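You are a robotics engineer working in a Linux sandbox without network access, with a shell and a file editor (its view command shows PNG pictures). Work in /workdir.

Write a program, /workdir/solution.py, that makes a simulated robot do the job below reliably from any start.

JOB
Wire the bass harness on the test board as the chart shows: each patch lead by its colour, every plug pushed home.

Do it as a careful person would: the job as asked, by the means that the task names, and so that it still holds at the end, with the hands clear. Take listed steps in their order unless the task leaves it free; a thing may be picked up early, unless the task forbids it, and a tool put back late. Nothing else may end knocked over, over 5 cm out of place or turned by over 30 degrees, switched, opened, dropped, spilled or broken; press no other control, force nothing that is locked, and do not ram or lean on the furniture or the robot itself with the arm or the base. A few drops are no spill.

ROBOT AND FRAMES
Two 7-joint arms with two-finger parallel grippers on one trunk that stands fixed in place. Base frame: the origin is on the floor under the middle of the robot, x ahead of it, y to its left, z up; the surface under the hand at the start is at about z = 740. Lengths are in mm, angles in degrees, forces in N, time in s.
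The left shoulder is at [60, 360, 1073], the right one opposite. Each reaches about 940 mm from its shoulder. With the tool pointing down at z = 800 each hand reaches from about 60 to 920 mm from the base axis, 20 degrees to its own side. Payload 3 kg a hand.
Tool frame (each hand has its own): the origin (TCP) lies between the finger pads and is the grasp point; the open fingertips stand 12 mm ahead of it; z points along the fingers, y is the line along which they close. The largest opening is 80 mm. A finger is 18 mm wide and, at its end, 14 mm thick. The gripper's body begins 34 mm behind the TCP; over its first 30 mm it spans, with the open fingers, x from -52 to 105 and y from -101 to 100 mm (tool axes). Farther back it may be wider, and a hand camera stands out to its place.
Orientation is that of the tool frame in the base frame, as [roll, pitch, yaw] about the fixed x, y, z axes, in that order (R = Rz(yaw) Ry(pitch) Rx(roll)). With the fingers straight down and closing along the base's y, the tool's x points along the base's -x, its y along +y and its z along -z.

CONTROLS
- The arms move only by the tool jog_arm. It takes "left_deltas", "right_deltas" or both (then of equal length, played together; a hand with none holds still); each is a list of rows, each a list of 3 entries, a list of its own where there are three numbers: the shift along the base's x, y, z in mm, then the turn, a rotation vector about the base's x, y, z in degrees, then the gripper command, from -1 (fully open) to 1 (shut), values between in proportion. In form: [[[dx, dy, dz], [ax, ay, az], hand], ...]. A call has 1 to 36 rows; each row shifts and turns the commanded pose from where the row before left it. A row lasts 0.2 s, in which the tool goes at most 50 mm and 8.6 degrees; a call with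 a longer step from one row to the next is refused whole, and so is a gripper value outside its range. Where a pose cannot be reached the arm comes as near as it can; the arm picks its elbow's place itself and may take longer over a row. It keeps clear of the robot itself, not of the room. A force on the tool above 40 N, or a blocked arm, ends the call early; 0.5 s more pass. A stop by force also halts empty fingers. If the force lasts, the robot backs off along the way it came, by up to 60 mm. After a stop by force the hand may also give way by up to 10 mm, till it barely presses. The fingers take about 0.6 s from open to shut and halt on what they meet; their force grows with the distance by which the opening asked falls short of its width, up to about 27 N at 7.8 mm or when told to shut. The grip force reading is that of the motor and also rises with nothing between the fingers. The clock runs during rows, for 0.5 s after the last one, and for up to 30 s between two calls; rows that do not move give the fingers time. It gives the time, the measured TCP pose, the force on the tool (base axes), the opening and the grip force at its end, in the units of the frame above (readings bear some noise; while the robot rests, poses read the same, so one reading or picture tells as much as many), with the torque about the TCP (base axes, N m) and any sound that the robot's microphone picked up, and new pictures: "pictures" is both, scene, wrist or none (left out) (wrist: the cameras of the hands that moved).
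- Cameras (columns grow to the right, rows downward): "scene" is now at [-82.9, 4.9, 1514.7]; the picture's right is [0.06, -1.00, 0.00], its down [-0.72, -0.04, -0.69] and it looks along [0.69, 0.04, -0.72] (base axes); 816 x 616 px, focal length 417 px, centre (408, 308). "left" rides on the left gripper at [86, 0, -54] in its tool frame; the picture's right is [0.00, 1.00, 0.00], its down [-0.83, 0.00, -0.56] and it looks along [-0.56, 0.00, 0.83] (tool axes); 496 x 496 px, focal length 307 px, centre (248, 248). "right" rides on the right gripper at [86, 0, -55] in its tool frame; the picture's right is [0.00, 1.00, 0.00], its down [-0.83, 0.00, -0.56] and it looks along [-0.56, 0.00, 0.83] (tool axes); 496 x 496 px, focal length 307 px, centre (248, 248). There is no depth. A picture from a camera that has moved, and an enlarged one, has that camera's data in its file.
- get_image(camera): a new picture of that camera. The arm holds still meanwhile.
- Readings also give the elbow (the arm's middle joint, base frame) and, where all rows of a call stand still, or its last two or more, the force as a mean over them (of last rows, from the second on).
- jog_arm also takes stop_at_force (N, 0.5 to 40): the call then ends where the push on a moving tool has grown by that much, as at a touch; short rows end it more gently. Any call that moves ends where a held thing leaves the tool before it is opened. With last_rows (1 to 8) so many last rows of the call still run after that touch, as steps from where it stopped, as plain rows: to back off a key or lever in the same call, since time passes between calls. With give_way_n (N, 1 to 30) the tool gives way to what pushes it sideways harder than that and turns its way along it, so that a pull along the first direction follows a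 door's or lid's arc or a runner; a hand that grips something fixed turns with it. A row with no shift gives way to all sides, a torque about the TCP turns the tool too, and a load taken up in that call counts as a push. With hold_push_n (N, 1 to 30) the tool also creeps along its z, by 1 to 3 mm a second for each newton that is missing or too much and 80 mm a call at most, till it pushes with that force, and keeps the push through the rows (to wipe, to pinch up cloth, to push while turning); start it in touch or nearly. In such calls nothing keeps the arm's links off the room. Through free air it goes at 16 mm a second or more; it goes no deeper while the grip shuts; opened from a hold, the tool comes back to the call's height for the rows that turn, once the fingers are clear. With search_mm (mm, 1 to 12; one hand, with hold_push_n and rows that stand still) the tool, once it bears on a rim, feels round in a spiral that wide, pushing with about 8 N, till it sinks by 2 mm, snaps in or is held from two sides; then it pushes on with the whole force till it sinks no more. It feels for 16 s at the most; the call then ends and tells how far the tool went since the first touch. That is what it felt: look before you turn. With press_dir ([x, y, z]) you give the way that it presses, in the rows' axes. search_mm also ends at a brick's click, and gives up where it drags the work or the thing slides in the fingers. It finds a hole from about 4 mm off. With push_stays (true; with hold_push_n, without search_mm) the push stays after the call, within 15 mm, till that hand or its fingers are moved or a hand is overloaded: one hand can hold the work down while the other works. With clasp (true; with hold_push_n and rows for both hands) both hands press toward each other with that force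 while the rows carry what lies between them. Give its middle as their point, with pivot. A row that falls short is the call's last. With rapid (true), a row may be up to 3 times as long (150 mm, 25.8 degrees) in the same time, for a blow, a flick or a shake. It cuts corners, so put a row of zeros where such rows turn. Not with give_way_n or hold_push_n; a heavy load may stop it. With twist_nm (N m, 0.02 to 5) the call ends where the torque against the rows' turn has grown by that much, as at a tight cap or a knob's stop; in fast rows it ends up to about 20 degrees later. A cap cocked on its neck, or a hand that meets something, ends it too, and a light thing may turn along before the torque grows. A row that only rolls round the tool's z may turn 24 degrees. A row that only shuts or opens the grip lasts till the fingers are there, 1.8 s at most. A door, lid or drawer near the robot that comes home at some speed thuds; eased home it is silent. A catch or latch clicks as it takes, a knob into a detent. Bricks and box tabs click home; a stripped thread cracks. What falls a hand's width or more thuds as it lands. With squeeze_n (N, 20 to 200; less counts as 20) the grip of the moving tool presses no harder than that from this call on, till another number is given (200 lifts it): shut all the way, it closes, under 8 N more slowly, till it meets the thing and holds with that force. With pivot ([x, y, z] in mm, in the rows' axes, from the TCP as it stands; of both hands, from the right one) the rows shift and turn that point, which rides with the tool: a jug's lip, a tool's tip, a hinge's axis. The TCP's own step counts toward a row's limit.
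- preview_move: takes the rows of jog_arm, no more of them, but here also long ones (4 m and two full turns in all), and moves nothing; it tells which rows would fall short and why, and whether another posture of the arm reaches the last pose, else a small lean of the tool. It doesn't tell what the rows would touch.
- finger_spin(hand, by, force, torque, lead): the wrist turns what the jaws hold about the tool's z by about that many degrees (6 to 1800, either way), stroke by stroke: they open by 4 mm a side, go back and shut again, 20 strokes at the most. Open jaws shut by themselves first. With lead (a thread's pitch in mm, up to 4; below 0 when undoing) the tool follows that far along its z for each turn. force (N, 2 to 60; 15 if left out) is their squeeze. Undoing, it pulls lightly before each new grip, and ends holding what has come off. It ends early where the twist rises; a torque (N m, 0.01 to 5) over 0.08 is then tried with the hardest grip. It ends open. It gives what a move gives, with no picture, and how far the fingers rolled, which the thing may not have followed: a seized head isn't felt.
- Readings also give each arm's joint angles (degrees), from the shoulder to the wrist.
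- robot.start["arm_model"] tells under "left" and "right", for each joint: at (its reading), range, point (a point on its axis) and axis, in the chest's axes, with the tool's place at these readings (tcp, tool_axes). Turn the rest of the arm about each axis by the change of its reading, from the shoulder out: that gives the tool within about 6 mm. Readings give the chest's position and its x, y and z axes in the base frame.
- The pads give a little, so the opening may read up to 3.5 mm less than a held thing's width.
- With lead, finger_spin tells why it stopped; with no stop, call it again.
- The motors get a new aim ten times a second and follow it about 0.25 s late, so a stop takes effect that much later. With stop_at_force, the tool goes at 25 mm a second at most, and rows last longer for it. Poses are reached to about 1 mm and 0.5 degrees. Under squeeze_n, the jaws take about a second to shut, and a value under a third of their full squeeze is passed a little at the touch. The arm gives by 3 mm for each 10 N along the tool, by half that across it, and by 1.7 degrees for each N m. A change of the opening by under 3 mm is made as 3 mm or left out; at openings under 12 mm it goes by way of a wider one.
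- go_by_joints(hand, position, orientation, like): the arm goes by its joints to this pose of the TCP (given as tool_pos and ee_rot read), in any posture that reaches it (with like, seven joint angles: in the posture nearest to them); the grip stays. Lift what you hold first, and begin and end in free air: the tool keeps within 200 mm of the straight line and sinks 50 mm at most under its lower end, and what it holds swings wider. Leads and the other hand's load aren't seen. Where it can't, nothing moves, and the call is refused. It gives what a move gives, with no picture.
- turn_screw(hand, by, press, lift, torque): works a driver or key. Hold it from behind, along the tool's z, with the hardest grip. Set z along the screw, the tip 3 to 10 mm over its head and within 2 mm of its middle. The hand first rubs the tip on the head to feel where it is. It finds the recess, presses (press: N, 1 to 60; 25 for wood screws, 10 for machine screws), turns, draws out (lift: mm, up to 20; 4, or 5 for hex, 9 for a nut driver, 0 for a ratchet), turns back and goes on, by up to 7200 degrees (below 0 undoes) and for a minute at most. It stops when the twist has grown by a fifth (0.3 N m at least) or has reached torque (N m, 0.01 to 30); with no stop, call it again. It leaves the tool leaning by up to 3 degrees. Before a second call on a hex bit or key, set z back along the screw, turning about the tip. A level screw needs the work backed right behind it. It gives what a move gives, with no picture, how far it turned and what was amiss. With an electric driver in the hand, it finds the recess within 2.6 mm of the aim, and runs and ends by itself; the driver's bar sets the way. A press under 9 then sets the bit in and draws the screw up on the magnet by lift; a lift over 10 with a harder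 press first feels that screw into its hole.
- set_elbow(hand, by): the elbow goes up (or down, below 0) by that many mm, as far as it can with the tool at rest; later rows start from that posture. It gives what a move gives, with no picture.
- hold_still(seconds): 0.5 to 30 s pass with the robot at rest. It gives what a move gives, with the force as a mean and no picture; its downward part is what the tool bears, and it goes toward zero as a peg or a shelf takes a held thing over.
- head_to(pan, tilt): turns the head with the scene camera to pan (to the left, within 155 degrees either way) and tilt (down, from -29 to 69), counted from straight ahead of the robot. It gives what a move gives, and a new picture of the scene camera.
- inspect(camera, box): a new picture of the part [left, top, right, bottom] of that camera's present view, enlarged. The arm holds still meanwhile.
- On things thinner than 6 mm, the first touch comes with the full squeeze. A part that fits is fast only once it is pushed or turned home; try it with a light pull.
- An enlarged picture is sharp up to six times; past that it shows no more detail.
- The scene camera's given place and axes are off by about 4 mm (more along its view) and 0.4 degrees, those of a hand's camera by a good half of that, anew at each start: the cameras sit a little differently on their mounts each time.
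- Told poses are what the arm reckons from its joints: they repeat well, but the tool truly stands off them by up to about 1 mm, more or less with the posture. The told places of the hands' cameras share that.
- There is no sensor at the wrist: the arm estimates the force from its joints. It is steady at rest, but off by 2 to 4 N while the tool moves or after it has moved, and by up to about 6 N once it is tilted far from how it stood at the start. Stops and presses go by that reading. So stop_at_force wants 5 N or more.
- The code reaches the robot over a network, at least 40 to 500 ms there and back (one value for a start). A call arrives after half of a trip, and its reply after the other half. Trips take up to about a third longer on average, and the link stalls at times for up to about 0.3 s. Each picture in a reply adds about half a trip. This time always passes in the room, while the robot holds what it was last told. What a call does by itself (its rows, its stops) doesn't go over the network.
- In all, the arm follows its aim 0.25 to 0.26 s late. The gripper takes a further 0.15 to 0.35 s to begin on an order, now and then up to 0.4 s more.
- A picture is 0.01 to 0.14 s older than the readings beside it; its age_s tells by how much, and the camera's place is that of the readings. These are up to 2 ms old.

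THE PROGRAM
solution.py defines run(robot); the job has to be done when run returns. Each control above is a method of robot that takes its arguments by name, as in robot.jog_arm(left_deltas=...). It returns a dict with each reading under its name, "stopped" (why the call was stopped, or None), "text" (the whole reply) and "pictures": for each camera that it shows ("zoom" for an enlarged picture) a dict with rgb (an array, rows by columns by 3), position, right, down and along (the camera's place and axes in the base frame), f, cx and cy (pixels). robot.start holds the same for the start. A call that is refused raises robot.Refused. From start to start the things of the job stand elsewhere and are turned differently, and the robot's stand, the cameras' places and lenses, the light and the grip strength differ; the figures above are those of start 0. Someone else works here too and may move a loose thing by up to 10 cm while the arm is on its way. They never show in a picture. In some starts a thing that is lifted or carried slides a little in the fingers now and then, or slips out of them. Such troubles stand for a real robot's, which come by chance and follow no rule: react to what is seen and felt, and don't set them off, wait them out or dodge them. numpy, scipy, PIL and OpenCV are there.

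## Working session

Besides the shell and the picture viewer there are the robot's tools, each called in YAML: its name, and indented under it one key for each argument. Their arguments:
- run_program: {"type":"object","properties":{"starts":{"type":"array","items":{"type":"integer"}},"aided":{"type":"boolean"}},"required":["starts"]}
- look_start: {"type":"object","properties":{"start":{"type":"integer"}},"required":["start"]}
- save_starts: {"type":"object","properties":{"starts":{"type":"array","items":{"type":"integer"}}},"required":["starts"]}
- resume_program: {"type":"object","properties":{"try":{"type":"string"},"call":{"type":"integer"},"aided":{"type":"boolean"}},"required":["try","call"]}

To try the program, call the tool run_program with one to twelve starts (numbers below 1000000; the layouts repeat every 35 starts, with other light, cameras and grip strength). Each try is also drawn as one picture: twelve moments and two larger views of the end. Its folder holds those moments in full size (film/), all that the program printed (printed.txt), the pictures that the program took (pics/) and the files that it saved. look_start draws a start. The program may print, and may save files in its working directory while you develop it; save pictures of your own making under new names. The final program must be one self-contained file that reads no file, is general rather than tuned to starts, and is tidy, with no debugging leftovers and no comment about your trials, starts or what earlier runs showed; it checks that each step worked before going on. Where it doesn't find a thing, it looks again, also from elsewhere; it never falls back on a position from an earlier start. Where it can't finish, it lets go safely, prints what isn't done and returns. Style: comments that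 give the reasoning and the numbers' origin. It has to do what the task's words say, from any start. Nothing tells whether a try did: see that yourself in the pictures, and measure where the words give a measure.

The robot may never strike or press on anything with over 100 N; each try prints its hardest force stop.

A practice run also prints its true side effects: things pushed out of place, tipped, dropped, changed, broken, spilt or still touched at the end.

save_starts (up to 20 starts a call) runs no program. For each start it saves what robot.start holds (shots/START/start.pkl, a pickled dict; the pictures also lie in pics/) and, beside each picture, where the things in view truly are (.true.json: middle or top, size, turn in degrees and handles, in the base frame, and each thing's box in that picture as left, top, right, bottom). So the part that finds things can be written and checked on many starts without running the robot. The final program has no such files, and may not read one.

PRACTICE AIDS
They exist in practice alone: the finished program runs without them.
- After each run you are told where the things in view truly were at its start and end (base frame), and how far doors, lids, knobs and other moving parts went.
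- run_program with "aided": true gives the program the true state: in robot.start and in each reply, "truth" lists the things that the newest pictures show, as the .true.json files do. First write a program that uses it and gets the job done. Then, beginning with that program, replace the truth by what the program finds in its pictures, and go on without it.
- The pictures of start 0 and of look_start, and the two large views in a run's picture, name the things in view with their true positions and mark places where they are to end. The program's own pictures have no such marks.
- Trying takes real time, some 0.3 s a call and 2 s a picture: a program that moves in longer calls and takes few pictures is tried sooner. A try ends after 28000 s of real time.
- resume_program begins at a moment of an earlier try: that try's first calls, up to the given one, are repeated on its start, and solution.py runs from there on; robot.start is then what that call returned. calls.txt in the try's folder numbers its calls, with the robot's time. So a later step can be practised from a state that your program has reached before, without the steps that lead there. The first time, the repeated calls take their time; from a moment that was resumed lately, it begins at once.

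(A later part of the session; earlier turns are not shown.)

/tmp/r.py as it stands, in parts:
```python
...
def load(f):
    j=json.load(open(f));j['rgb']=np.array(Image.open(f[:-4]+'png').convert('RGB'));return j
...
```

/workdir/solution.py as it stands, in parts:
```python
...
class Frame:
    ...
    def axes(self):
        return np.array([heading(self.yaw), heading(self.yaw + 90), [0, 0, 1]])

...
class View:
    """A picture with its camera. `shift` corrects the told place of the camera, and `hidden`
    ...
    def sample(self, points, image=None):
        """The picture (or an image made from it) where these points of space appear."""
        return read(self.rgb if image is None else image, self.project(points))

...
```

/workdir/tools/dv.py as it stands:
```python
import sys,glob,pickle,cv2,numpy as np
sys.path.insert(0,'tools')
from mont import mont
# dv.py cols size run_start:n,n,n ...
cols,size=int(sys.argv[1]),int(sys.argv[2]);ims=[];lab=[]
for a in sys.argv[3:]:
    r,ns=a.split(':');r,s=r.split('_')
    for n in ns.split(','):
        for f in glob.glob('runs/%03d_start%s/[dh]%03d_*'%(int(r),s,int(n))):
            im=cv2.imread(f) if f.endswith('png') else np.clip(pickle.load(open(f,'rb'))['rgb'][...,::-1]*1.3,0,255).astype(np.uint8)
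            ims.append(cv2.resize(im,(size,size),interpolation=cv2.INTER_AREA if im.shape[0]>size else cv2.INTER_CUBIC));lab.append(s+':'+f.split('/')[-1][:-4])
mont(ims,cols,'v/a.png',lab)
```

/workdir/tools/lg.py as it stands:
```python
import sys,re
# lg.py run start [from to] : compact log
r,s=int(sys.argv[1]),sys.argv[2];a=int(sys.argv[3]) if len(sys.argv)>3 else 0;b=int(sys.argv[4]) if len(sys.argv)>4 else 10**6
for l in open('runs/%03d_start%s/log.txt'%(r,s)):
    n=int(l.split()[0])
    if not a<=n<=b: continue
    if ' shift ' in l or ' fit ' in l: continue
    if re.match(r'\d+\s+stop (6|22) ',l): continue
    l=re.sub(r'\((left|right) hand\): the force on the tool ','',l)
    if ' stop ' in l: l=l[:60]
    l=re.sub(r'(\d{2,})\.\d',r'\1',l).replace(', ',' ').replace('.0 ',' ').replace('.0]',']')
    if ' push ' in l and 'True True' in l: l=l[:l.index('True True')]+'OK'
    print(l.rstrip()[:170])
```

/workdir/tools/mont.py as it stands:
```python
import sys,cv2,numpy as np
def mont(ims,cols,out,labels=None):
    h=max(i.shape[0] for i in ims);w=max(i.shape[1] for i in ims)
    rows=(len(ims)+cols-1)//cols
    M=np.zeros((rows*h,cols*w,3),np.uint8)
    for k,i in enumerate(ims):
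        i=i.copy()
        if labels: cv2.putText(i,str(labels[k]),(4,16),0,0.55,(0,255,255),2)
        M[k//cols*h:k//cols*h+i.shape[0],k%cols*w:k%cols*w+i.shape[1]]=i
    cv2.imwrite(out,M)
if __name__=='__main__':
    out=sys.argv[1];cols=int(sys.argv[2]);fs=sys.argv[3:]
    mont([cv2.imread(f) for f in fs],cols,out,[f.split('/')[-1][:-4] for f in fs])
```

View /workdir/v/a.png

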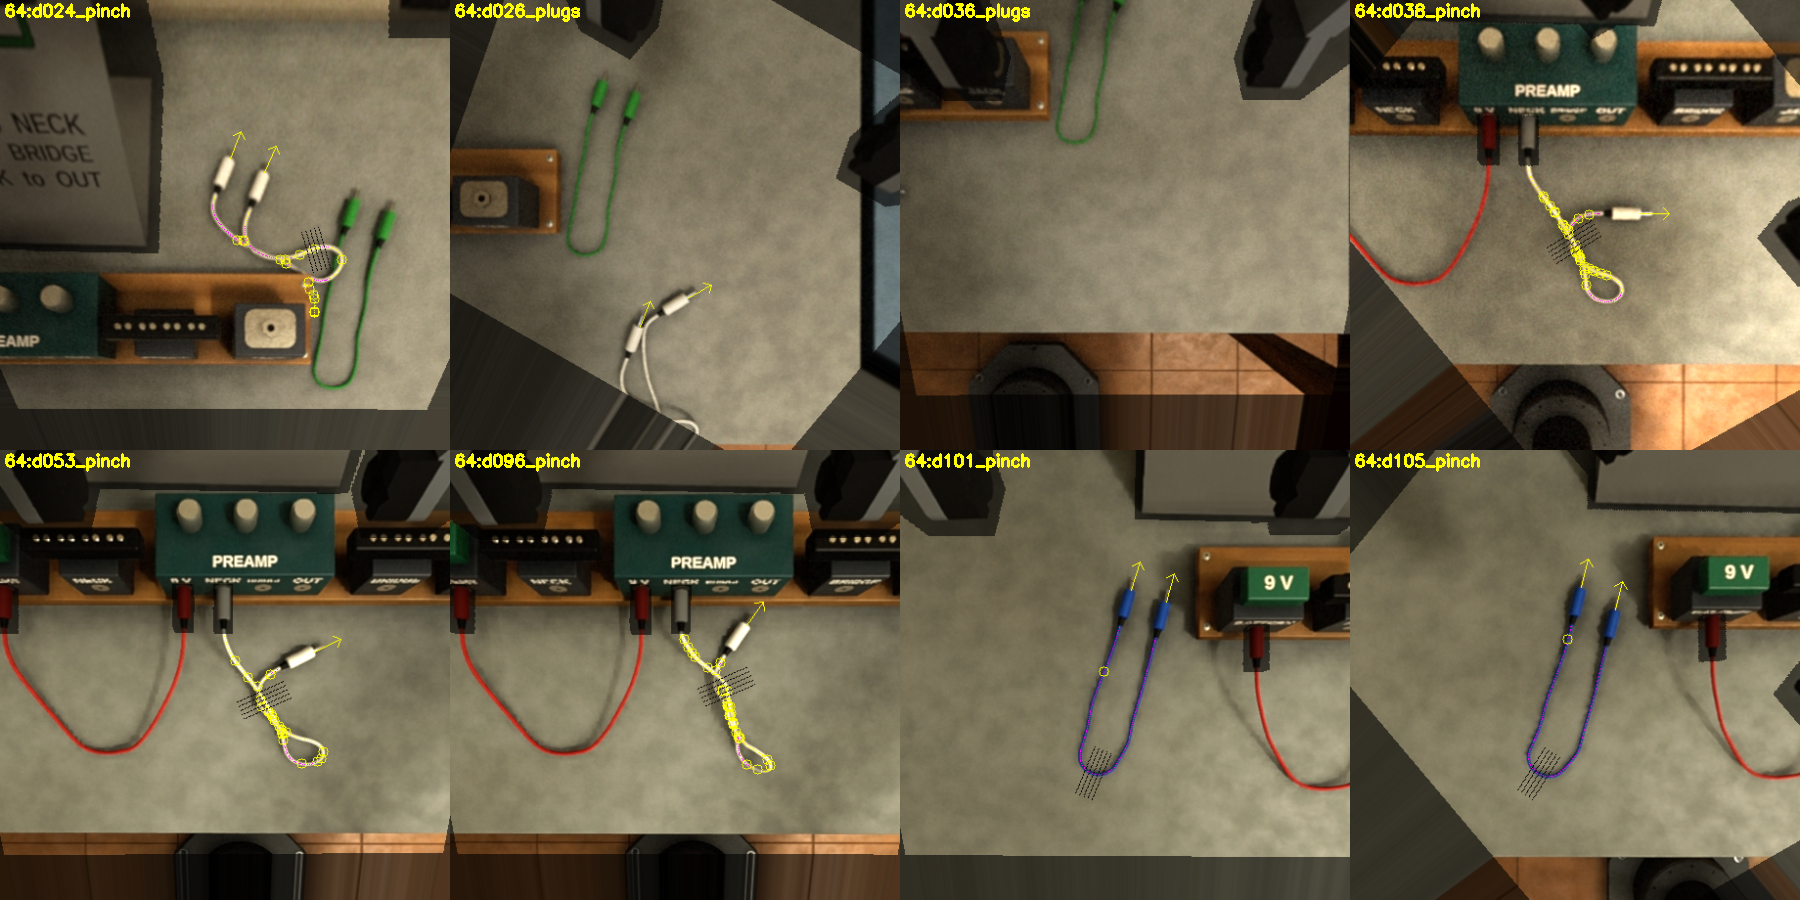

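```bash
cd /workdir && python3 - <<'EOF'
import pickle,glob
s=pickle.load(open('shots/0/start.pkl','rb'))
for h in ('left','right'):
    m=s['arm_model'][h]
    print(h, type(m))
    for k,v in (m.items() if isinstance(m,dict) else enumerate(m)): print('  ',k,v)
EOF
for f in runs/01[89]_start*/log.txt; do grep -H " short " $f | head -4 | sed 's/runs.0//; s/.log.txt//; s/\.[0-9]//g' ; done | cut -c1-200
```

```text
left <class 'dict'>
   at [4.33, 3.37, 2.9, 121.5, -0.21, 55.17, 7.33]
   range [[-164.0, 164.0], [-99.0, 99.0], [-164.0, 164.0], [6.0, 174.0], [-164.0, 164.0], [-33.0, 179.0], [-209.0, 119.0]]
   point [[60.0, 360.0, 0.0], [60.0, 360.0, 0.0], [78.5, 358.6, 315.5], [160.2, 348.2, 310.6], [519.5, 302.2, 158.8], [519.5, 302.2, 158.8], [606.7, 290.9, 51.8]]
   axis [[0.0, 0.0, -1.0], [0.0756, 0.9971, 0.0], [-0.0586, 0.0044, -0.9983], [0.1258, 0.992, -0.003], [-0.8138, 0.1049, 0.5716], [0.1279, 0.9918, 0.0001], [0.0005, -0.0001, 1.0]]
   slides [False, False, False, False, False, False, False]
   tcp [606.7, 291.0, -48.2]
   tool_axes [[-1.0, 0.0003, 0.0005], [0.0003, 1.0, 0.0001], [-0.0005, 0.0001, -1.0]]
right <class 'dict'>
   at [18.59, -7.51, 5.83, 133.33, 0.92, 54.18, 23.79]
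   range [[-164.0, 164.0], [-99.0, 99.0], [-164.0, 164.0], [6.0, 174.0], [-164.0, 164.0], [-33.0, 179.0], [-209.0, 119.0]]
   point [[60.0, -360.0, 0.0], [60.0, -360.0, 0.0], [20.8, -373.2, 313.3], [95.3, -339.3, 324.0], [423.7, -192.9, 166.0], [423.7, -192.9, 166.0], [504.1, -157.4, 58.9]]
   axis [[0.0, 0.0, 1.0], [-0.3188, 0.9478, 0.0], [-0.124, -0.0417, 0.9914], [-0.4125, 0.9109, -0.0133], [0.7415, 0.3273, -0.5857], [-0.4039, 0.9148, -0.0002], [-0.0004, -0.0004, -1.0]]
   slides [False, False, False, False, False, False, False]
   tcp [504.1, -157.4, -41.1]
   tool_axes [[-1.0, -0.0006, 0.0004], [-0.0006, 1.0, -0.0004], [-0.0004, -0.0004, -1.0]]
19_start54:52    short [872, 175, 1193, -177, -18, 0] [870, 177, 1111, -177, -17, -0] [-2, -1, -1] [3, 62, 42, 25, -44, 81, -157]
19_start54:107    short [705, 53, 920, 0, -11, 0] [707, 54, 926, 0, -10, 0] [-2, -0, -0] [-4, 55, 45, 68, -31, 79, 39]
19_start55:97    short [683, 10, 988, -50, -21, 0] [683, 6, 993, -50, -20, -0] [-1, -0, 1] [-2, 46, 41, 72, -9, 72, 83]
19_start55:111    short [367, 349, 784, 164, 0, 0] [376, 110, 890, 119, -0, -0] [-0, -1, 0] [163, -80, -91, 117, -82, 84, -18]
19_start55:116    short [683, 10, 988, -50, -21, 0] [683, -100, 988, 9, -20, -0] [-0, -1, 1] [163, -76, -89, 61, -66, 113, 39]
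19_start55:118    short [587, -38, 908, 0, -21, 0] [587, -40, 871, -0, -20, 0] [0, -0, 1] [153, -83, -95, 90, -64, 94, 63]
19_start64:110    short [538, 416, 761, 50, 0, 0] [536, 413, 766, 50, 0, -0] [2, 1, 2] [11, 26, -14, 138, 23, 16, 27]
19_start64:224    short [601, -151, 988, 0, -21, 0] [599, -145, 990, -0, -21, 0] [-1, -0, -1] [14, 22, 6, 98, 4, 79, 18]
19_start64:280    short [686, 108, 908, 0, -21, 0] [682, 111, 905, -0, -20, -0] [-0, -0, 1] [23, 44, -4, 74, 10, 81, 15]
19_start64:351    short [712, -420, 988, -50, -21, 0] [714, -414, 989, -50, -21, 0] [-2, -0, -0] [-49, 49, 59, 80, -24, 84, 59]
```

```bash
cd /workdir && for s in 38 47 54; do echo == $s; python3 tools/lg.py 19 $s | grep -B4 TROUBLE | grep -v "check\|^--" | cut -c1-140; done
```

```text
== 38
79 t542 push 7 OK
80 t551 plugs green [-31 -245 -42 11]
81 t551 no grip 5 0 False 0.0
82 t575 lead green 2 0 0.0
83 t575 TROUBLE the green lead's cord can't be reached
87 t606 lead green 2 0 0.0
88 t606 TROUBLE the green lead's cord can't be reached
92 t629 lead green 2 0 0.0
93 t629 TROUBLE the green lead's cord can't be reached
97 t652 lead green 2 0 0.0
98 t652 TROUBLE the green lead's cord can't be reached
102 t676 lead green 2 0 0.0
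103 t676 TROUBLE the green lead's cord can't be reached
107 t699 lead green 2 0 0.0
108 t699 TROUBLE the green lead's cord can't be reached
112 t723 lead green 1 169 189
113 t723 pinch end right [517 -282 780 0.8 0 0] 22 65 [507 -250 845 0 0 0]
114 t734 pinched 1.8 [-1.1 -2.1 -4.4 -0 0 -0.1]
115    stop 15 20 9 changed by as much as  was asked; the co
116 t736 TROUBLE the right arm was stopped: stopped in row 9 (right hand): th
122 t773 pinched 1.4 [-3.6 0.2 0.5 0.1 -0 0]
123 t794 plugs green [-82 -200 -14 11]
124 t794 grip 5 right 0 15 23 7 25 223
126 t801 hover [0 0 0] -1.5
128 t805 TROUBLE the fingers came down on something
== 47
21 t174 lead white 2 168 171
22 t174 pinch whole right [494 -427 752 -85 0 0] 22 169 [608 -149 950 90 0 0]
23    stop None 5 1 passed its limit at 40  N (the readings
24 t186 pinched 7.3 [0.8 0 0.5 -0.1 0.1 0]
25 t186 TROUBLE the fingers missed the white cord
50 t351 pinched 2.2 [-0.5 0 -1.2 -0.2 0.7 -0.2]
51 t386 plugs blue [-107 -57 -2 11] [-139 -118 20 11]
52 t386 grip 6 right 0 15 23 0 25 310
54 t392 hover [-0.7 1.9 0] -8.0
55 t392 TROUBLE the blue plug isn't where it was
59 t402 plugs blue [-107 -57 -2 11] [-139 -118 20 11]
60 t402 grip 6 right 0 15 23 0 25 310
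62 t406 hover [-0.9 2.3 0] None
63 t406 TROUBLE the blue plug isn't where it was
67 t417 plugs blue [-107 -56 -2 11] [-139 -118 20 11]
68 t417 grip 6 right 0 15 23 0 25 310
70 t421 hover [-0.7 1.9 0] -8.0
71 t421 TROUBLE the blue plug isn't where it was
78 t483 plugs blue [-89 -57 36 11] [-108 -230 14 11]
79 t483 grip 4 right 0 15 23 0 21 247
81 t489 hover [-0.6 0.8 0] 5.8
84 t500 held [-7.2 -0.3 -5] -14 10
85 t500 TROUBLE the blue plug sits badly in the fingers
89 t514 plugs blue [-90 -55 20 11] [-97 -209 -44 11]
90 t514 grip 4 right 0 15 23 0 25 249
92 t519 hover [-0.3 0.9 0] -3.5
95 t530 held [2.3 0 -3.7] -15 10
96 t530 TROUBLE the blue plug sits badly in the fingers
100 t544 plugs blue [-91 -53 12 11] [-98 -205 -48 11]
101 t544 grip 4 right 0 15 23 0 25 249
103 t548 hover [-0.1 0.5 0] -3.5
106 t559 held [1.2 0.2 -3.3] -15 10
107 t559 TROUBLE the blue plug sits badly in the fingers
114 t620 plugs blue [-103 -13 34 10] [-131 -168 2 11]
115 t620 grip 4 right 0 15 23 0 25 245
117 t625 hover [-0.3 0.4 0] -4.0
119 t636 held [2.3 0.1 -4.2] -15 10
120 t636 TROUBLE the blue plug sits badly in the fingers
== 54
39 t282 held [1.5 -0.1 -8.6] 0.1 10
41 t295 push 3 OK
42 t316 lead blue 2 105 180
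43 t316 pinch whole left [775 181 830 -180 0 0] 22 180 [658 -139 960 -90 0 0]
44 t324 TROUBLE the blue cord isn't where it was
45 t345 lead blue 2 187 231
46 t345 pinch whole left [781 204 814 85 -32 0] 13 157 [658 -139 962 -90 0 0]
47 t362 pinched 0 [0.4 0.8 -0.8 0.1 0.6 0.1]
48 t362 TROUBLE the fingers missed the blue cord
49 t381 lead blue 2 104 161
50 t381 pinch whole left [872 175 754 -177 -18 0] 22 21 [814 280 1098 -90 15 0]
51 t398 pinched 2.6 [0.9 0.6 -0.7 0 0.4 -0.1]
52    short [872 175 1193 -177 -18 0] [870 177 1111 -177 -17 -0.1] [-2.2 -1.8 -1.1] [3.3 62 42 25 -44 81 -157]
53 t417 TROUBLE the left arm didn't reach its aim
54 t456 lead blue 2 157 236
55 t456 pinch whole left [765 199 834 -90 18 0] 13 168 [658 -139 951 -90 0 0]
56 t469 pinched 0 [-0.3 1.3 2.3 0.2 -0.3 0]
57 t469 TROUBLE the fingers missed the blue cord
78 t621 lead green 2 201 169
79 t621 pinch whole right [757 -506 752 -64 0 0] 22 169 [658 -279 950 -90 -0 0]
80    stop None 5 1 passed its limit at 40  N (the readings
81 t631 pinched 8.4 [1.7 0.5 0.5 -0.2 0.3 0]
82 t631 TROUBLE the fingers missed the green cord
```

```bash
cd /workdir && grep -n -B3 -A1 "limit at 40" runs/019_start47/calls.txt | cut -c1-420 | head -20; head -c 1500 runs/019_start47/calls.txt; grep -c "passed its limit" runs/01[89]_*/log.txt
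```

```text
1 3.7 s jog_arm
2 6.4 s jog_arm
3 6.7 s get_image
4 7.0 s inspect
5 9.0 s inspect
6 14.3 s jog_arm
7 14.5 s inspect
8 17.9 s jog_arm
9 18.1 s inspect
10 22.5 s jog_arm
11 26.7 s jog_arm
12 26.9 s inspect
13 30.2 s jog_arm
14 30.4 s inspect
15 34.0 s jog_arm
16 34.2 s get_image
17 35.0 s inspect
18 35.9 s inspect
19 40.7 s jog_arm
20 40.9 s get_image
21 42.7 s jog_arm
22 43.0 s get_image
23 44.9 s jog_arm
24 45.2 s get_image
25 50.7 s jog_arm
26 50.9 s get_image
27 52.4 s jog_arm
28 54.7 s jog_arm
29 56.9 s jog_arm
30 64.8 s jog_arm
31 69.0 s jog_arm
32 72.7 s jog_arm
33 77.8 s jog_arm
34 79.8 s jog_arm
35 81.4 s jog_arm
36 86.3 s jog_arm
37 86.5 s get_image
38 89.9 s jog_arm
39 90.2 s get_image
40 91.8 s jog_arm
41 94.2 s jog_arm
42 96.3 s jog_arm
43 97.5 s jog_arm
44 98.8 s jog_arm
45 101.0 s jog_arm
46 101.2 s inspect
47 103.2 s jog_arm
48 104.3 s jog_arm
49 105.5 s jog_arm
50 106.6 s jog_arm
51 113.0 s jog_arm
52 114.1 s jog_arm
53 116.0 s jog_arm
54 118.0 s jog_arm
55 122.1 s jog_arm
56 127.1 s jog_arm
57 127.3 s get_image
58 130.7 s jog_arm
59 130.9 s inspect
60 133.8 s jog_arm
61 134.1 s get_image
62 135.8 s jog_arm
63 138.4 s jog_arm
64 140.5 s jog_arm
65 141.7 s jog_arm
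66 143.0 s jog_arm
67 145.8 s jog_arm
68 146.0 s inspect
69 148.0 s jog_arm
70 154.2 s jog_arm
71 155.3 s jog_arm
72 157.2 s jog_arm
73 159.2 s jog_arm
74 163.6 s jog_arm
75 163.8 s get_image
76 164.5 s inspect
77 165.4 s inspect
78 170.0 s jog_arm
79 170.3 s get_image
80 172.2 s jog_arm
81 172.5 s getruns/018_start0/log.txt:0
runs/018_start12/log.txt:0
runs/018_start19/log.txt:0
runs/018_start2/log.txt:0
runs/019_start38/log.txt:1
runs/019_start42/log.txt:0
runs/019_start47/log.txt:2
runs/019_start53/log.txt:0
runs/019_start54/log.txt:1
runs/019_start55/log.txt:4
runs/019_start61/log.txt:1
runs/019_start62/log.txt:1
runs/019_start64/log.txt:3
runs/019_start66/log.txt:1
runs/019_start67/log.txt:0
runs/019_start69/log.txt:4
```

```bash
cd /workdir && python3 tools/dv.py 5 380 19_47:51,54,78,81,84,92,95,114 19_38:80,82,113,123,126 19_54:43,46
```

```text
(no output)
```

View /workdir/v/a.png

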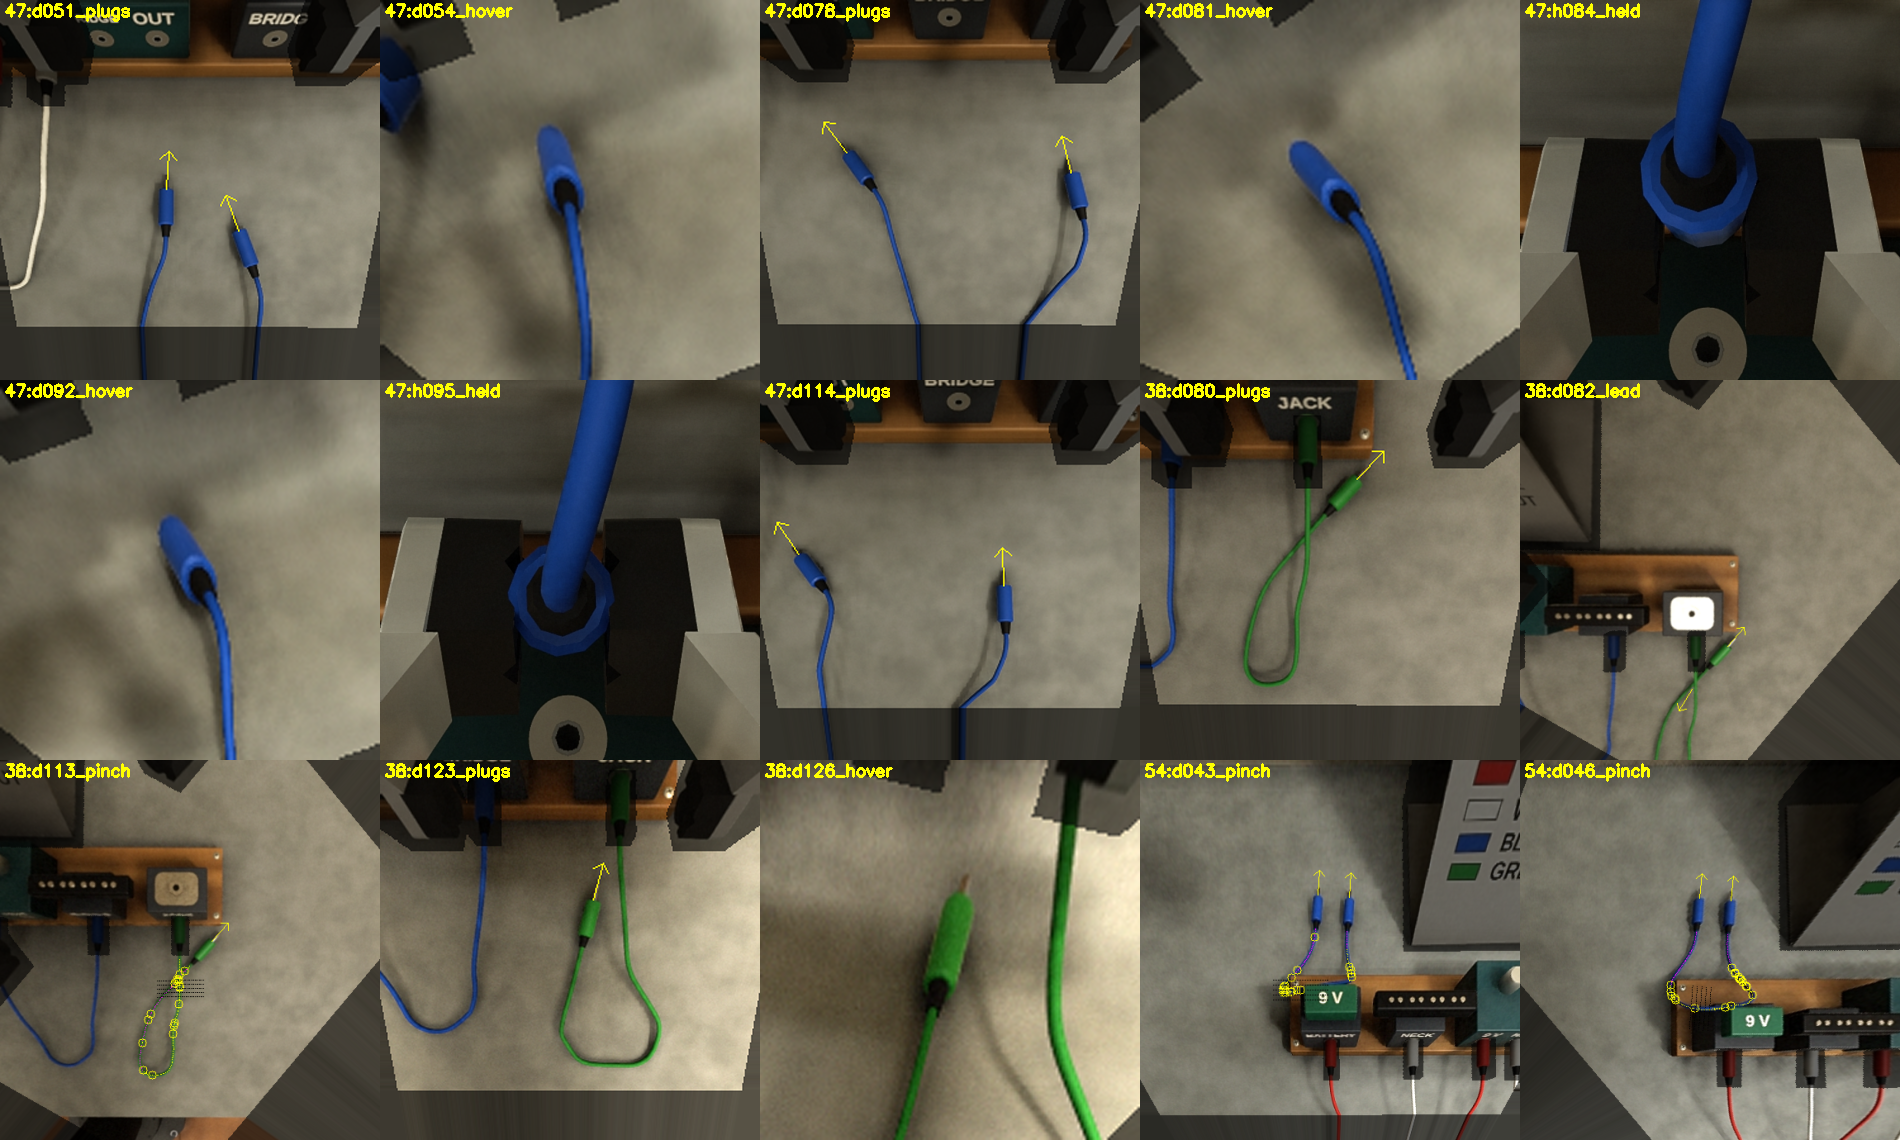

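```bash
cd /workdir && for s in 61 62 69; do echo == $s; python3 tools/lg.py 19 $s | grep -B4 TROUBLE | grep -v "check\|^--" | cut -c1-130; done; python3 tools/lg.py 19 64 144 260 | grep -v "check\|hover\|grip " | cut -c1-110 | head -50; python3 tools/lg.py 19 54 58 110 | cut -c1-120
```

```text
== 61
1 t47 lead red 2 194 165
2 t47 pinch whole left [721 450 752 72 0 0] 22 165 [606 170 954 -89 0 0]
3    stop None 5 1 passed its limit at 40  N (the readings a
4 t60 pinched 12 [-1.6 -0.3 -0.2 -0.2 0.2 0.1]
5 t60 TROUBLE the fingers missed the red cord
== 62
18 t200 plugs red [-137 153 -48 9.2] [-110 127 -42 11]
19 t200 no grip 2 1 True 9.6
20 t200 grip 2 left 0 15 23 1 25 272
22 t214 hover [5.6 5 0] None
23 t214 TROUBLE the red plug isn't where it was
27 t231 plugs red [-157 190 110 8.1] [-107 124 -52 11]
28 t231 grip 2 left 0 15 23 0 22 232
30 t242 hover [-3.5 -2.8 -0] -5.5
31 t242 TROUBLE the red plug isn't where it was
35 t259 plugs red [-107 124 -52 11]
36 t259 grip 2 left 0 15 23 0 22 232
38 t269 hover [-3.5 -2.8 -0] -6.0
39 t269 TROUBLE the red plug isn't where it was
43 t294 lead red 2 7 31
44 t294 pinch end left [480 73 760 -69 0 0] 22 30 [557 105 810 0 0 0]
45 t300 TROUBLE the red cord isn't where it was
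49 t325 lead red 2 119 175
50 t325 pinch end right [532 40 790 80 0 0] 22 53 [557 -64 833 180 -0 0]
51 t341 pinched 2.6 [0.2 -0.6 -3.3 -0.1 0.2 0]
52    stop 15 32 17 changed by as much as  was asked; the co
53 t349 TROUBLE the right arm was stopped: stopped in row 17 (right hand): t
130 t842 plugs green [-101 -261 -60 11]
131 t842 grip 7 right 0 15 23 0 7.9 115
133 t847 hover [-0.4 -0.2 -0] 1.5
134    stop None 5 1 passed its limit at 40  N (the readings
135 t852 TROUBLE the fingers missed the green plug
== 69
13 t124 plugs red [-170 72 -28 11]
14 t124 grip 2 left 0 15 23 0 25 271
16 t130 hover [-0.2 -0.4 -0] 3.8
18 t141 held [-1.4 0.2 -6.9] -3.9 10
19 t141 TROUBLE the red plug sits badly in the fingers
23 t157 plugs red [-171 73 -28 11]
24 t157 grip 2 left 0 15 23 0 25 272
26 t161 hover [-0.7 -1.3 -0] 4.2
29 t172 held [-3 0.2 -6.4] -5.1 10
30 t172 TROUBLE the red plug sits badly in the fingers
34 t188 plugs red [-172 73 -30 11]
35 t188 grip 2 left 0 15 23 0 25 273
37 t192 hover [-0.8 -1.3 -0] 4.0
40 t203 held [-1.4 0.1 -6.3] -5.4 10
41 t203 TROUBLE the red plug sits badly in the fingers
45 t233 lead red 2 0 0.0
46 t233 TROUBLE the red lead's cord can't be reached
83 t473 push 3 OK
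84 t494 lead blue 1 43 69
85 t494 pinch whole right [437 58 752 33 0 0] 22 55 [761 -429 1064 89 0 0]
87 t510 pinched 0 [-1.7 -1.4 0 0.2 -0 -0.1]
88 t510 TROUBLE the fingers missed the blue cord
89 t529 lead blue 1 38 64
90 t529 pinch whole left [451 64 752 -146 0 0] 22 39 [763 330 1080 -90 0 0]
91    stop None 5 1 passed its limit at 40  N (the readings
92 t540 pinched 14 [-1.7 1.8 0.2 -0.1 -0 0.3]
93 t540 TROUBLE the fingers missed the blue cord
145 t931 push 4 OK
146 t940 plugs blue [-106 -205 -56 11]
152 t961 held [2.6 0.2 -8.4] 0.6 10
154 t975 push 6 OK
155 t998 lead green 2 186 167
156 t998 pinch whole right [665 -253 754 -105 -18 0] 22 167 [606 -180 953 90 0 0]
157 t1012 pinched 1.6 [1.6 0.8 0.1 0.2 0.1 0]
158 t1047 plugs green [-100 -182 6 11] [-91 -214 8 11]
163 t1065 lead green 2 184 177
164 t1065 pinch end right [507 -149 752 -3.6 0 0] 22 64 [606 -250 844 -0 0 0]
166 t1077 pinched 1.6 [0.2 0.9 0.2 0.1 -0 0.1]
167 t1104 plugs green [-75 -250 28 11] [-92 -287 -10 11]
171    stop None 5 1 passed its limit at 40  N (the readings
173 t1124 held [5.7 0.3 -14] 4 9.6
174 t1138 push 5 False True [3.6 0.3 -0.3 -0.1 -0.3 -0.2] [-19 -3.8 4.4]
175 t1150 plugs green [-127 -136 -94 11]
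179 t1165 TROUBLE the green plug isn't where it was
183 t1185 plugs green [-127 -136 -94 10]
187 t1194 TROUBLE the green plug isn't where it was
191 t1215 plugs green [-127 -135 -94 10]
195 t1224 TROUBLE the green plug isn't where it was
199 t1257 lead green 1 176 174
200 t1257 pinch end right [569 -55 772 54 0 0] 13 40 [606 -180 820 180 -0 0]
201 t1272 pinched 2.4 [0.7 -1.6 -2.3 0.1 -0.2 -0.1]
202 t1300 plugs green [-103 -202 -102 11]
204 t1318 lead green 1 198 208
205 t1318 pinch end right [569 -70 766 135 0 0] 22 92 [631 -170 872 180 -0 0]
206 t1334 pinched 2.8 [0.9 -1.2 -0.6 0.1 -0 0]
207    stop 15 28 18 changed by as much as  was asked; the c
208 t1338 TROUBLE the right arm was stopped: stopped in row 18 (right hand): t
212 t1372 lead green 1 196 224
213 t1372 pinch end left [589 -108 776 -86 0 0] 22 49 [606 -180 829 -0 0 0]
214 t1389 pinched 2.4 [-1.2 2.5 -4.2 0.1 -0.1 0]
215 t1416 plugs green [-103 -195 -100 11]
217 t1435 lead green 1 201 216
218 t1435 pinch end right [563 -56 768 55 0 0] 13 115 [632 -115 895 180 -0 0]
219 t1450 pinched 0 [-1.4 3.8 0.5 0.1 -0.1 -0.1]
220 t1450 TROUBLE the fingers missed the green cord
224    short [601 -151 988 0 -21 0] [599 -145 990 -0.2 -21 0] [-1.1 -0.3 -1] [14 22 6.1 98 4.9 79 18]
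225 t1481 TROUBLE the right arm didn't reach its aim
229 t1506 lead green 1 196 211
230 t1506 pinch end left [591 -108 776 -91 -18 0] 22 46 [606 -180 826 -0 0 0]
231 t1524 pinched 1.6 [-1 2.4 -4.1 0.2 0 0]
232 t1553 plugs green [-46 -32 -10 8.3]
234 t1612 TROUBLE the green lead is nowhere to be seen
238 t1679 TROUBLE the green lead is nowhere to be seen
250 t1719 held [10 -0.7 -7.6] 0.5 10
251 t1719 TROUBLE the white plug sits badly in the fingers
255 t1748 lead white 2 122 160
256 t1748 pinch whole right [527 -89 768 51 0 0] 22 160 [606 -170 959 90 0 0]
58 t488 lead blue 2 201 271
59 t488 pinch whole left [773 194 828 62 -18 0] 22 170 [658 -139 950 -90 0 0]
60 t501 pinched 2.4 [1 1.5 2.2 -0 0 0]
61 t536 plugs blue [-113 -74 -38 11] [-104 -109 0 11]
62 t536 no grip 6 22 True 9.6
63 t536 grip 4 right 0 15 23 0 25 118
65 t542 hover [-0.3 -0.4 -0] -0.8
67 t553 held [1.7 -0 -8.1] -0.6 10
69 t565 push 4 OK
70 t573 plugs blue [-91 -138 -18 11]
71 t573 grip 6 right 0 15 23 0 25 204
73 t578 hover [0.2 0.5 0] -0.8
75 t589 held [2.8 0 -8.7] 0.2 10
77 t601 push 6 OK
78 t621 lead green 2 201 169
79 t621 pinch whole right [757 -506 752 -64 0 0] 22 169 [658 -279 950 -90 -0 0]
80    stop None 5 1 passed its limit at 40  N (the readings
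81 t631 pinched 8.4 [1.7 0.5 0.5 -0.2 0.3 0]
82 t631 TROUBLE the fingers missed the green cord
83 t639 check [5 7]
86 t653 lead green 2 195 168
87 t653 pinch whole right [754 -507 752 -68 0 0] 22 168 [658 -279 951 -90 -0 0]
89 t665 pinched 2.2 [-0 -1 0.4 0 0.1 -0.1]
90 t694 plugs green [-98 -197 -8 11] [-103 -261 -6 11]
91 t694 grip 5 right 0 15 23 0 25 230
93 t700 hover [0 0 0] 0.2
95 t711 held [3.2 0 -8.5] 0.5 10
97 t723 push 5 OK
98 t731 plugs green [-102 -257 -60 11]
99 t731 grip 7 right 0 15 23 0 9.1 103
101 t737 hover [-0.4 -0.2 -0] -0.2
104 t748 held [3.8 0.1 -9] 3.2 10
106 t760 push 7 OK
107    short [705 53 920 0 -11 0] [707 54 926 0.1 -10 0.4] [-2.4 -0.8 -0.3] [-4 55 45 68 -31 79 39]
```

```bash
cd /workdir && python3 tools/lg.py 19 62 1 17 | cut -c1-120;  python3 tools/lg.py 19 69 1 13 | cut -c1-120; python3 tools/dv.py 5 380 19_62:2,5,18,22,27,50 19_69:2,5,13,16,18,45,85 19_64:175,179
```

```text
1 t44 lead red 2 190 163
2 t44 pinch whole left [759 269 752 -16 0 0] 22 59 [713 365 1060 -90 0 0]
4 t56 pinched 2.6 [0.1 0.9 1 -0.2 0.1 0.1]
5 t96 plugs red [26 513 -4 11]
6 t96 grip 0 left 0 15 23 0 25 214
8 t100 hover [-0.1 -1 -0] 0.5
10 t113 held [1.9 -0 -8.2] 0.5 10
12 t124 push 0 OK
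13 t135 plugs red
14 t149 lead red 1 187 319
15 t149 pinch end left [527 301 752 -24 0 0] 22 63 [557 -19 843 -180 -0 0]
17 t160 pinched 2.6 [0.9 0.5 0.7 0.1 0.6 -0.4]
1 t43 lead red 2 192 153
2 t43 pinch whole left [743 310 752 -147 0 0] 22 150 [631 120 969 -90 0 0]
4 t57 pinched 2.7 [1.6 -1.4 0.3 -0.1 -0 0.3]
5 t88 plugs red [-138 206 76 11] [-127 103 48 11]
6 t88 grip 0 left 0 15 23 0 25 9.6
8 t93 hover [-1.9 0.5 0] -0.5
10 t105 held [2.3 -0.2 -9] 0.9 10
12 t116 push 0 OK
13 t124 plugs red [-170 72 -28 11]
```

View /workdir/v/a.png

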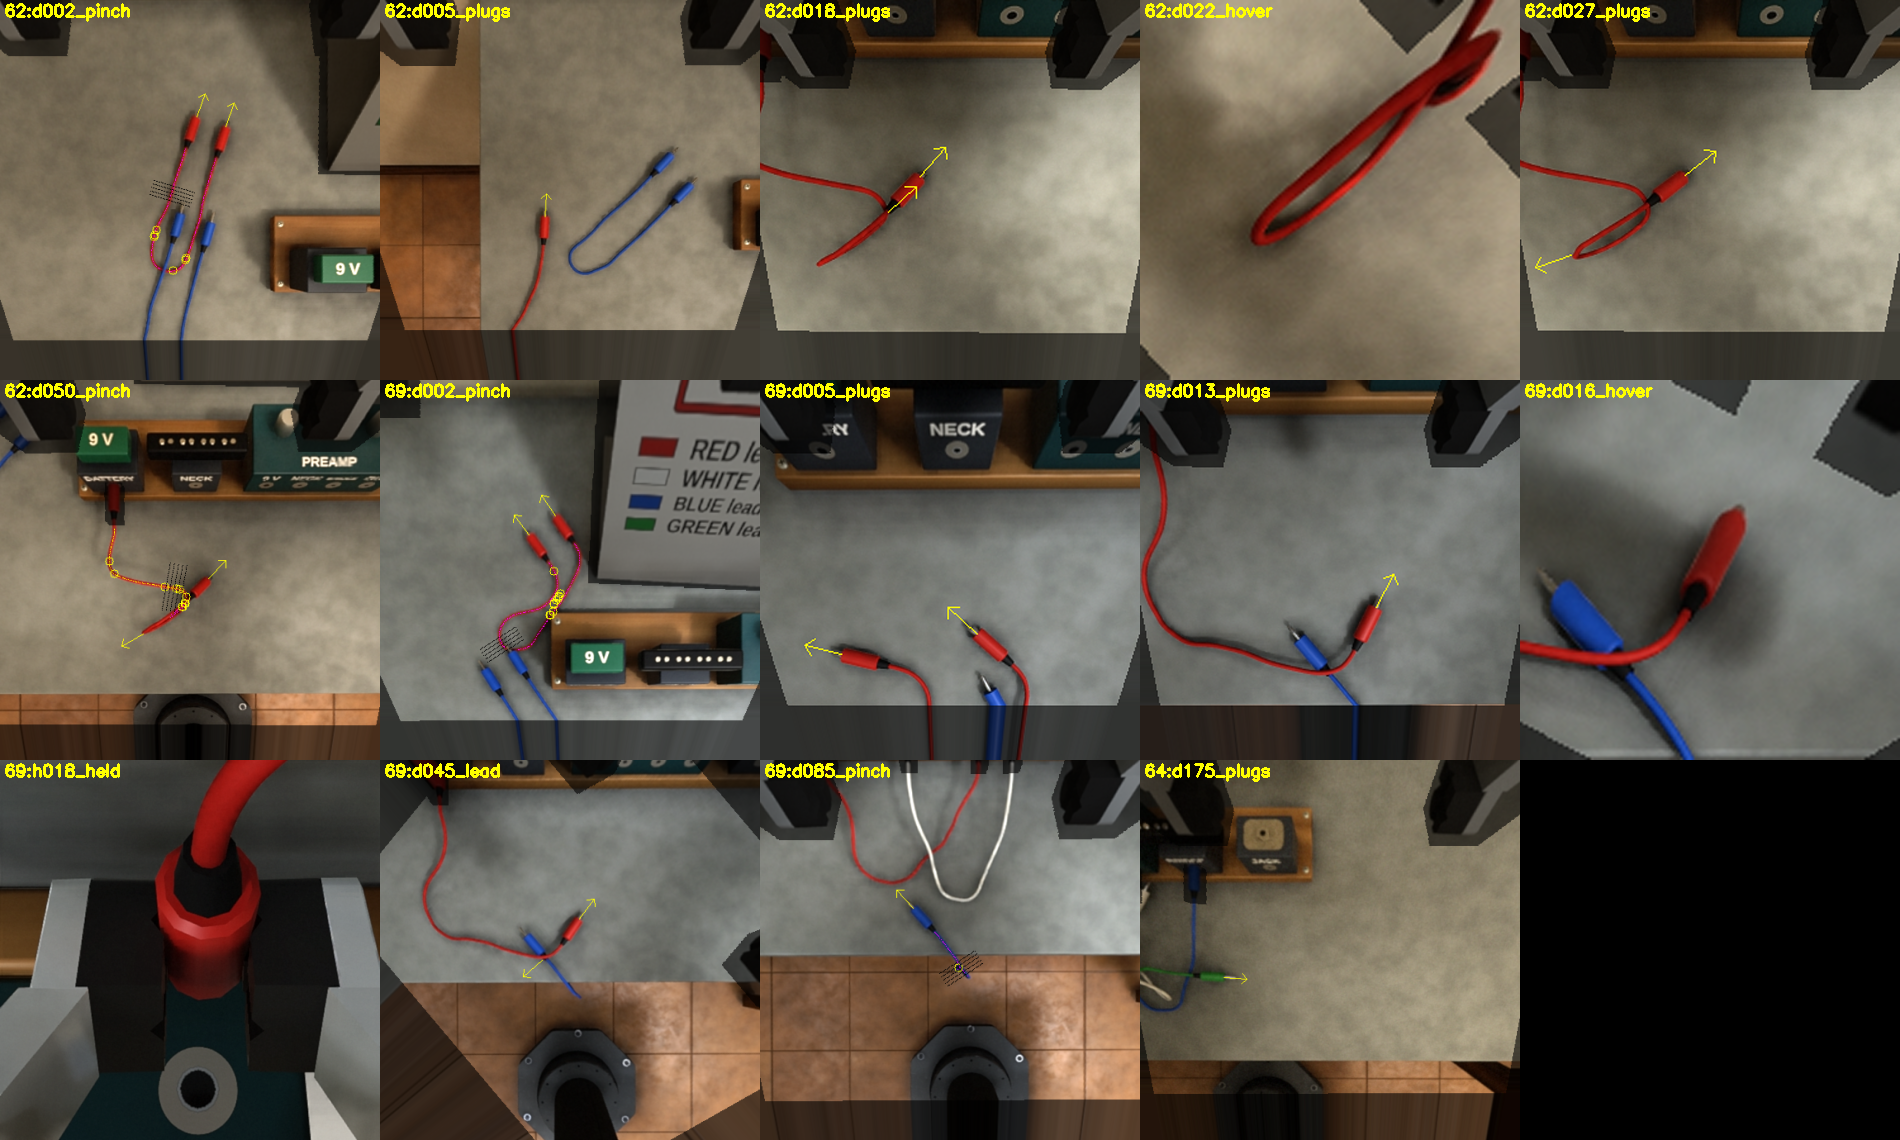

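```bash
cd /workdir && cat > /tmp/ov.py <<'EOF'
import sys,glob,json,cv2,numpy as np,re
sys.path.insert(0,'tools')
from mont import mont
import importlib.util
sp=importlib.util.spec_from_file_location('s','solution.py');S=importlib.util.module_from_spec(sp);sys.modules['s']=S;sp.loader.exec_module(S)
def load(f):
    j=json.load(open(f[:-4]+'.json'));j['rgb']=cv2.imread(f)[...,::-1];return j
ims=[];lab=[]
for run,hand,t in [('019_start55','left',(440,400)),('019_start62','left',(690,270)),('019_start69','left',(750,300)),('018_start0','left',None),('019_start55','right',(600,-370)),('019_start53','left',None),('019_start61','left',None),('019_start66','left',None),('019_start53','right',None),('019_start61','right',None),('019_start66','right',None),('018_start0','right',None)]:
    fs=sorted(f for f in glob.glob('runs/%s/pics/*_%s.png'%(run,hand)) if '000_' not in f)
    fs=[f for f in fs if json.load(open(f[:-4]+'.json'))['position'][2]>1050]
    v=S.View(load(fs[0]))
    c=v.place+v.axes[2]*(744-v.place[2])/v.axes[2][2]
    if t is None: t=c[:2];h=130
    else: h=80
    x,y=np.meshgrid(np.linspace(t[0]+h,t[0]-h,450),np.linspace(t[1]+h,t[1]-h,450),indexing='ij')
    im=v.sample(np.stack([x,y,np.full(x.shape,744.)],-1))[...,::-1]
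    ims.append(np.clip(im*120/np.median(im),0,255).astype(np.uint8));lab.append(run+hand)
mont(ims,4,'v/a.png',lab)
EOF
python3 /tmp/ov.py
```

```text
(no output)
```

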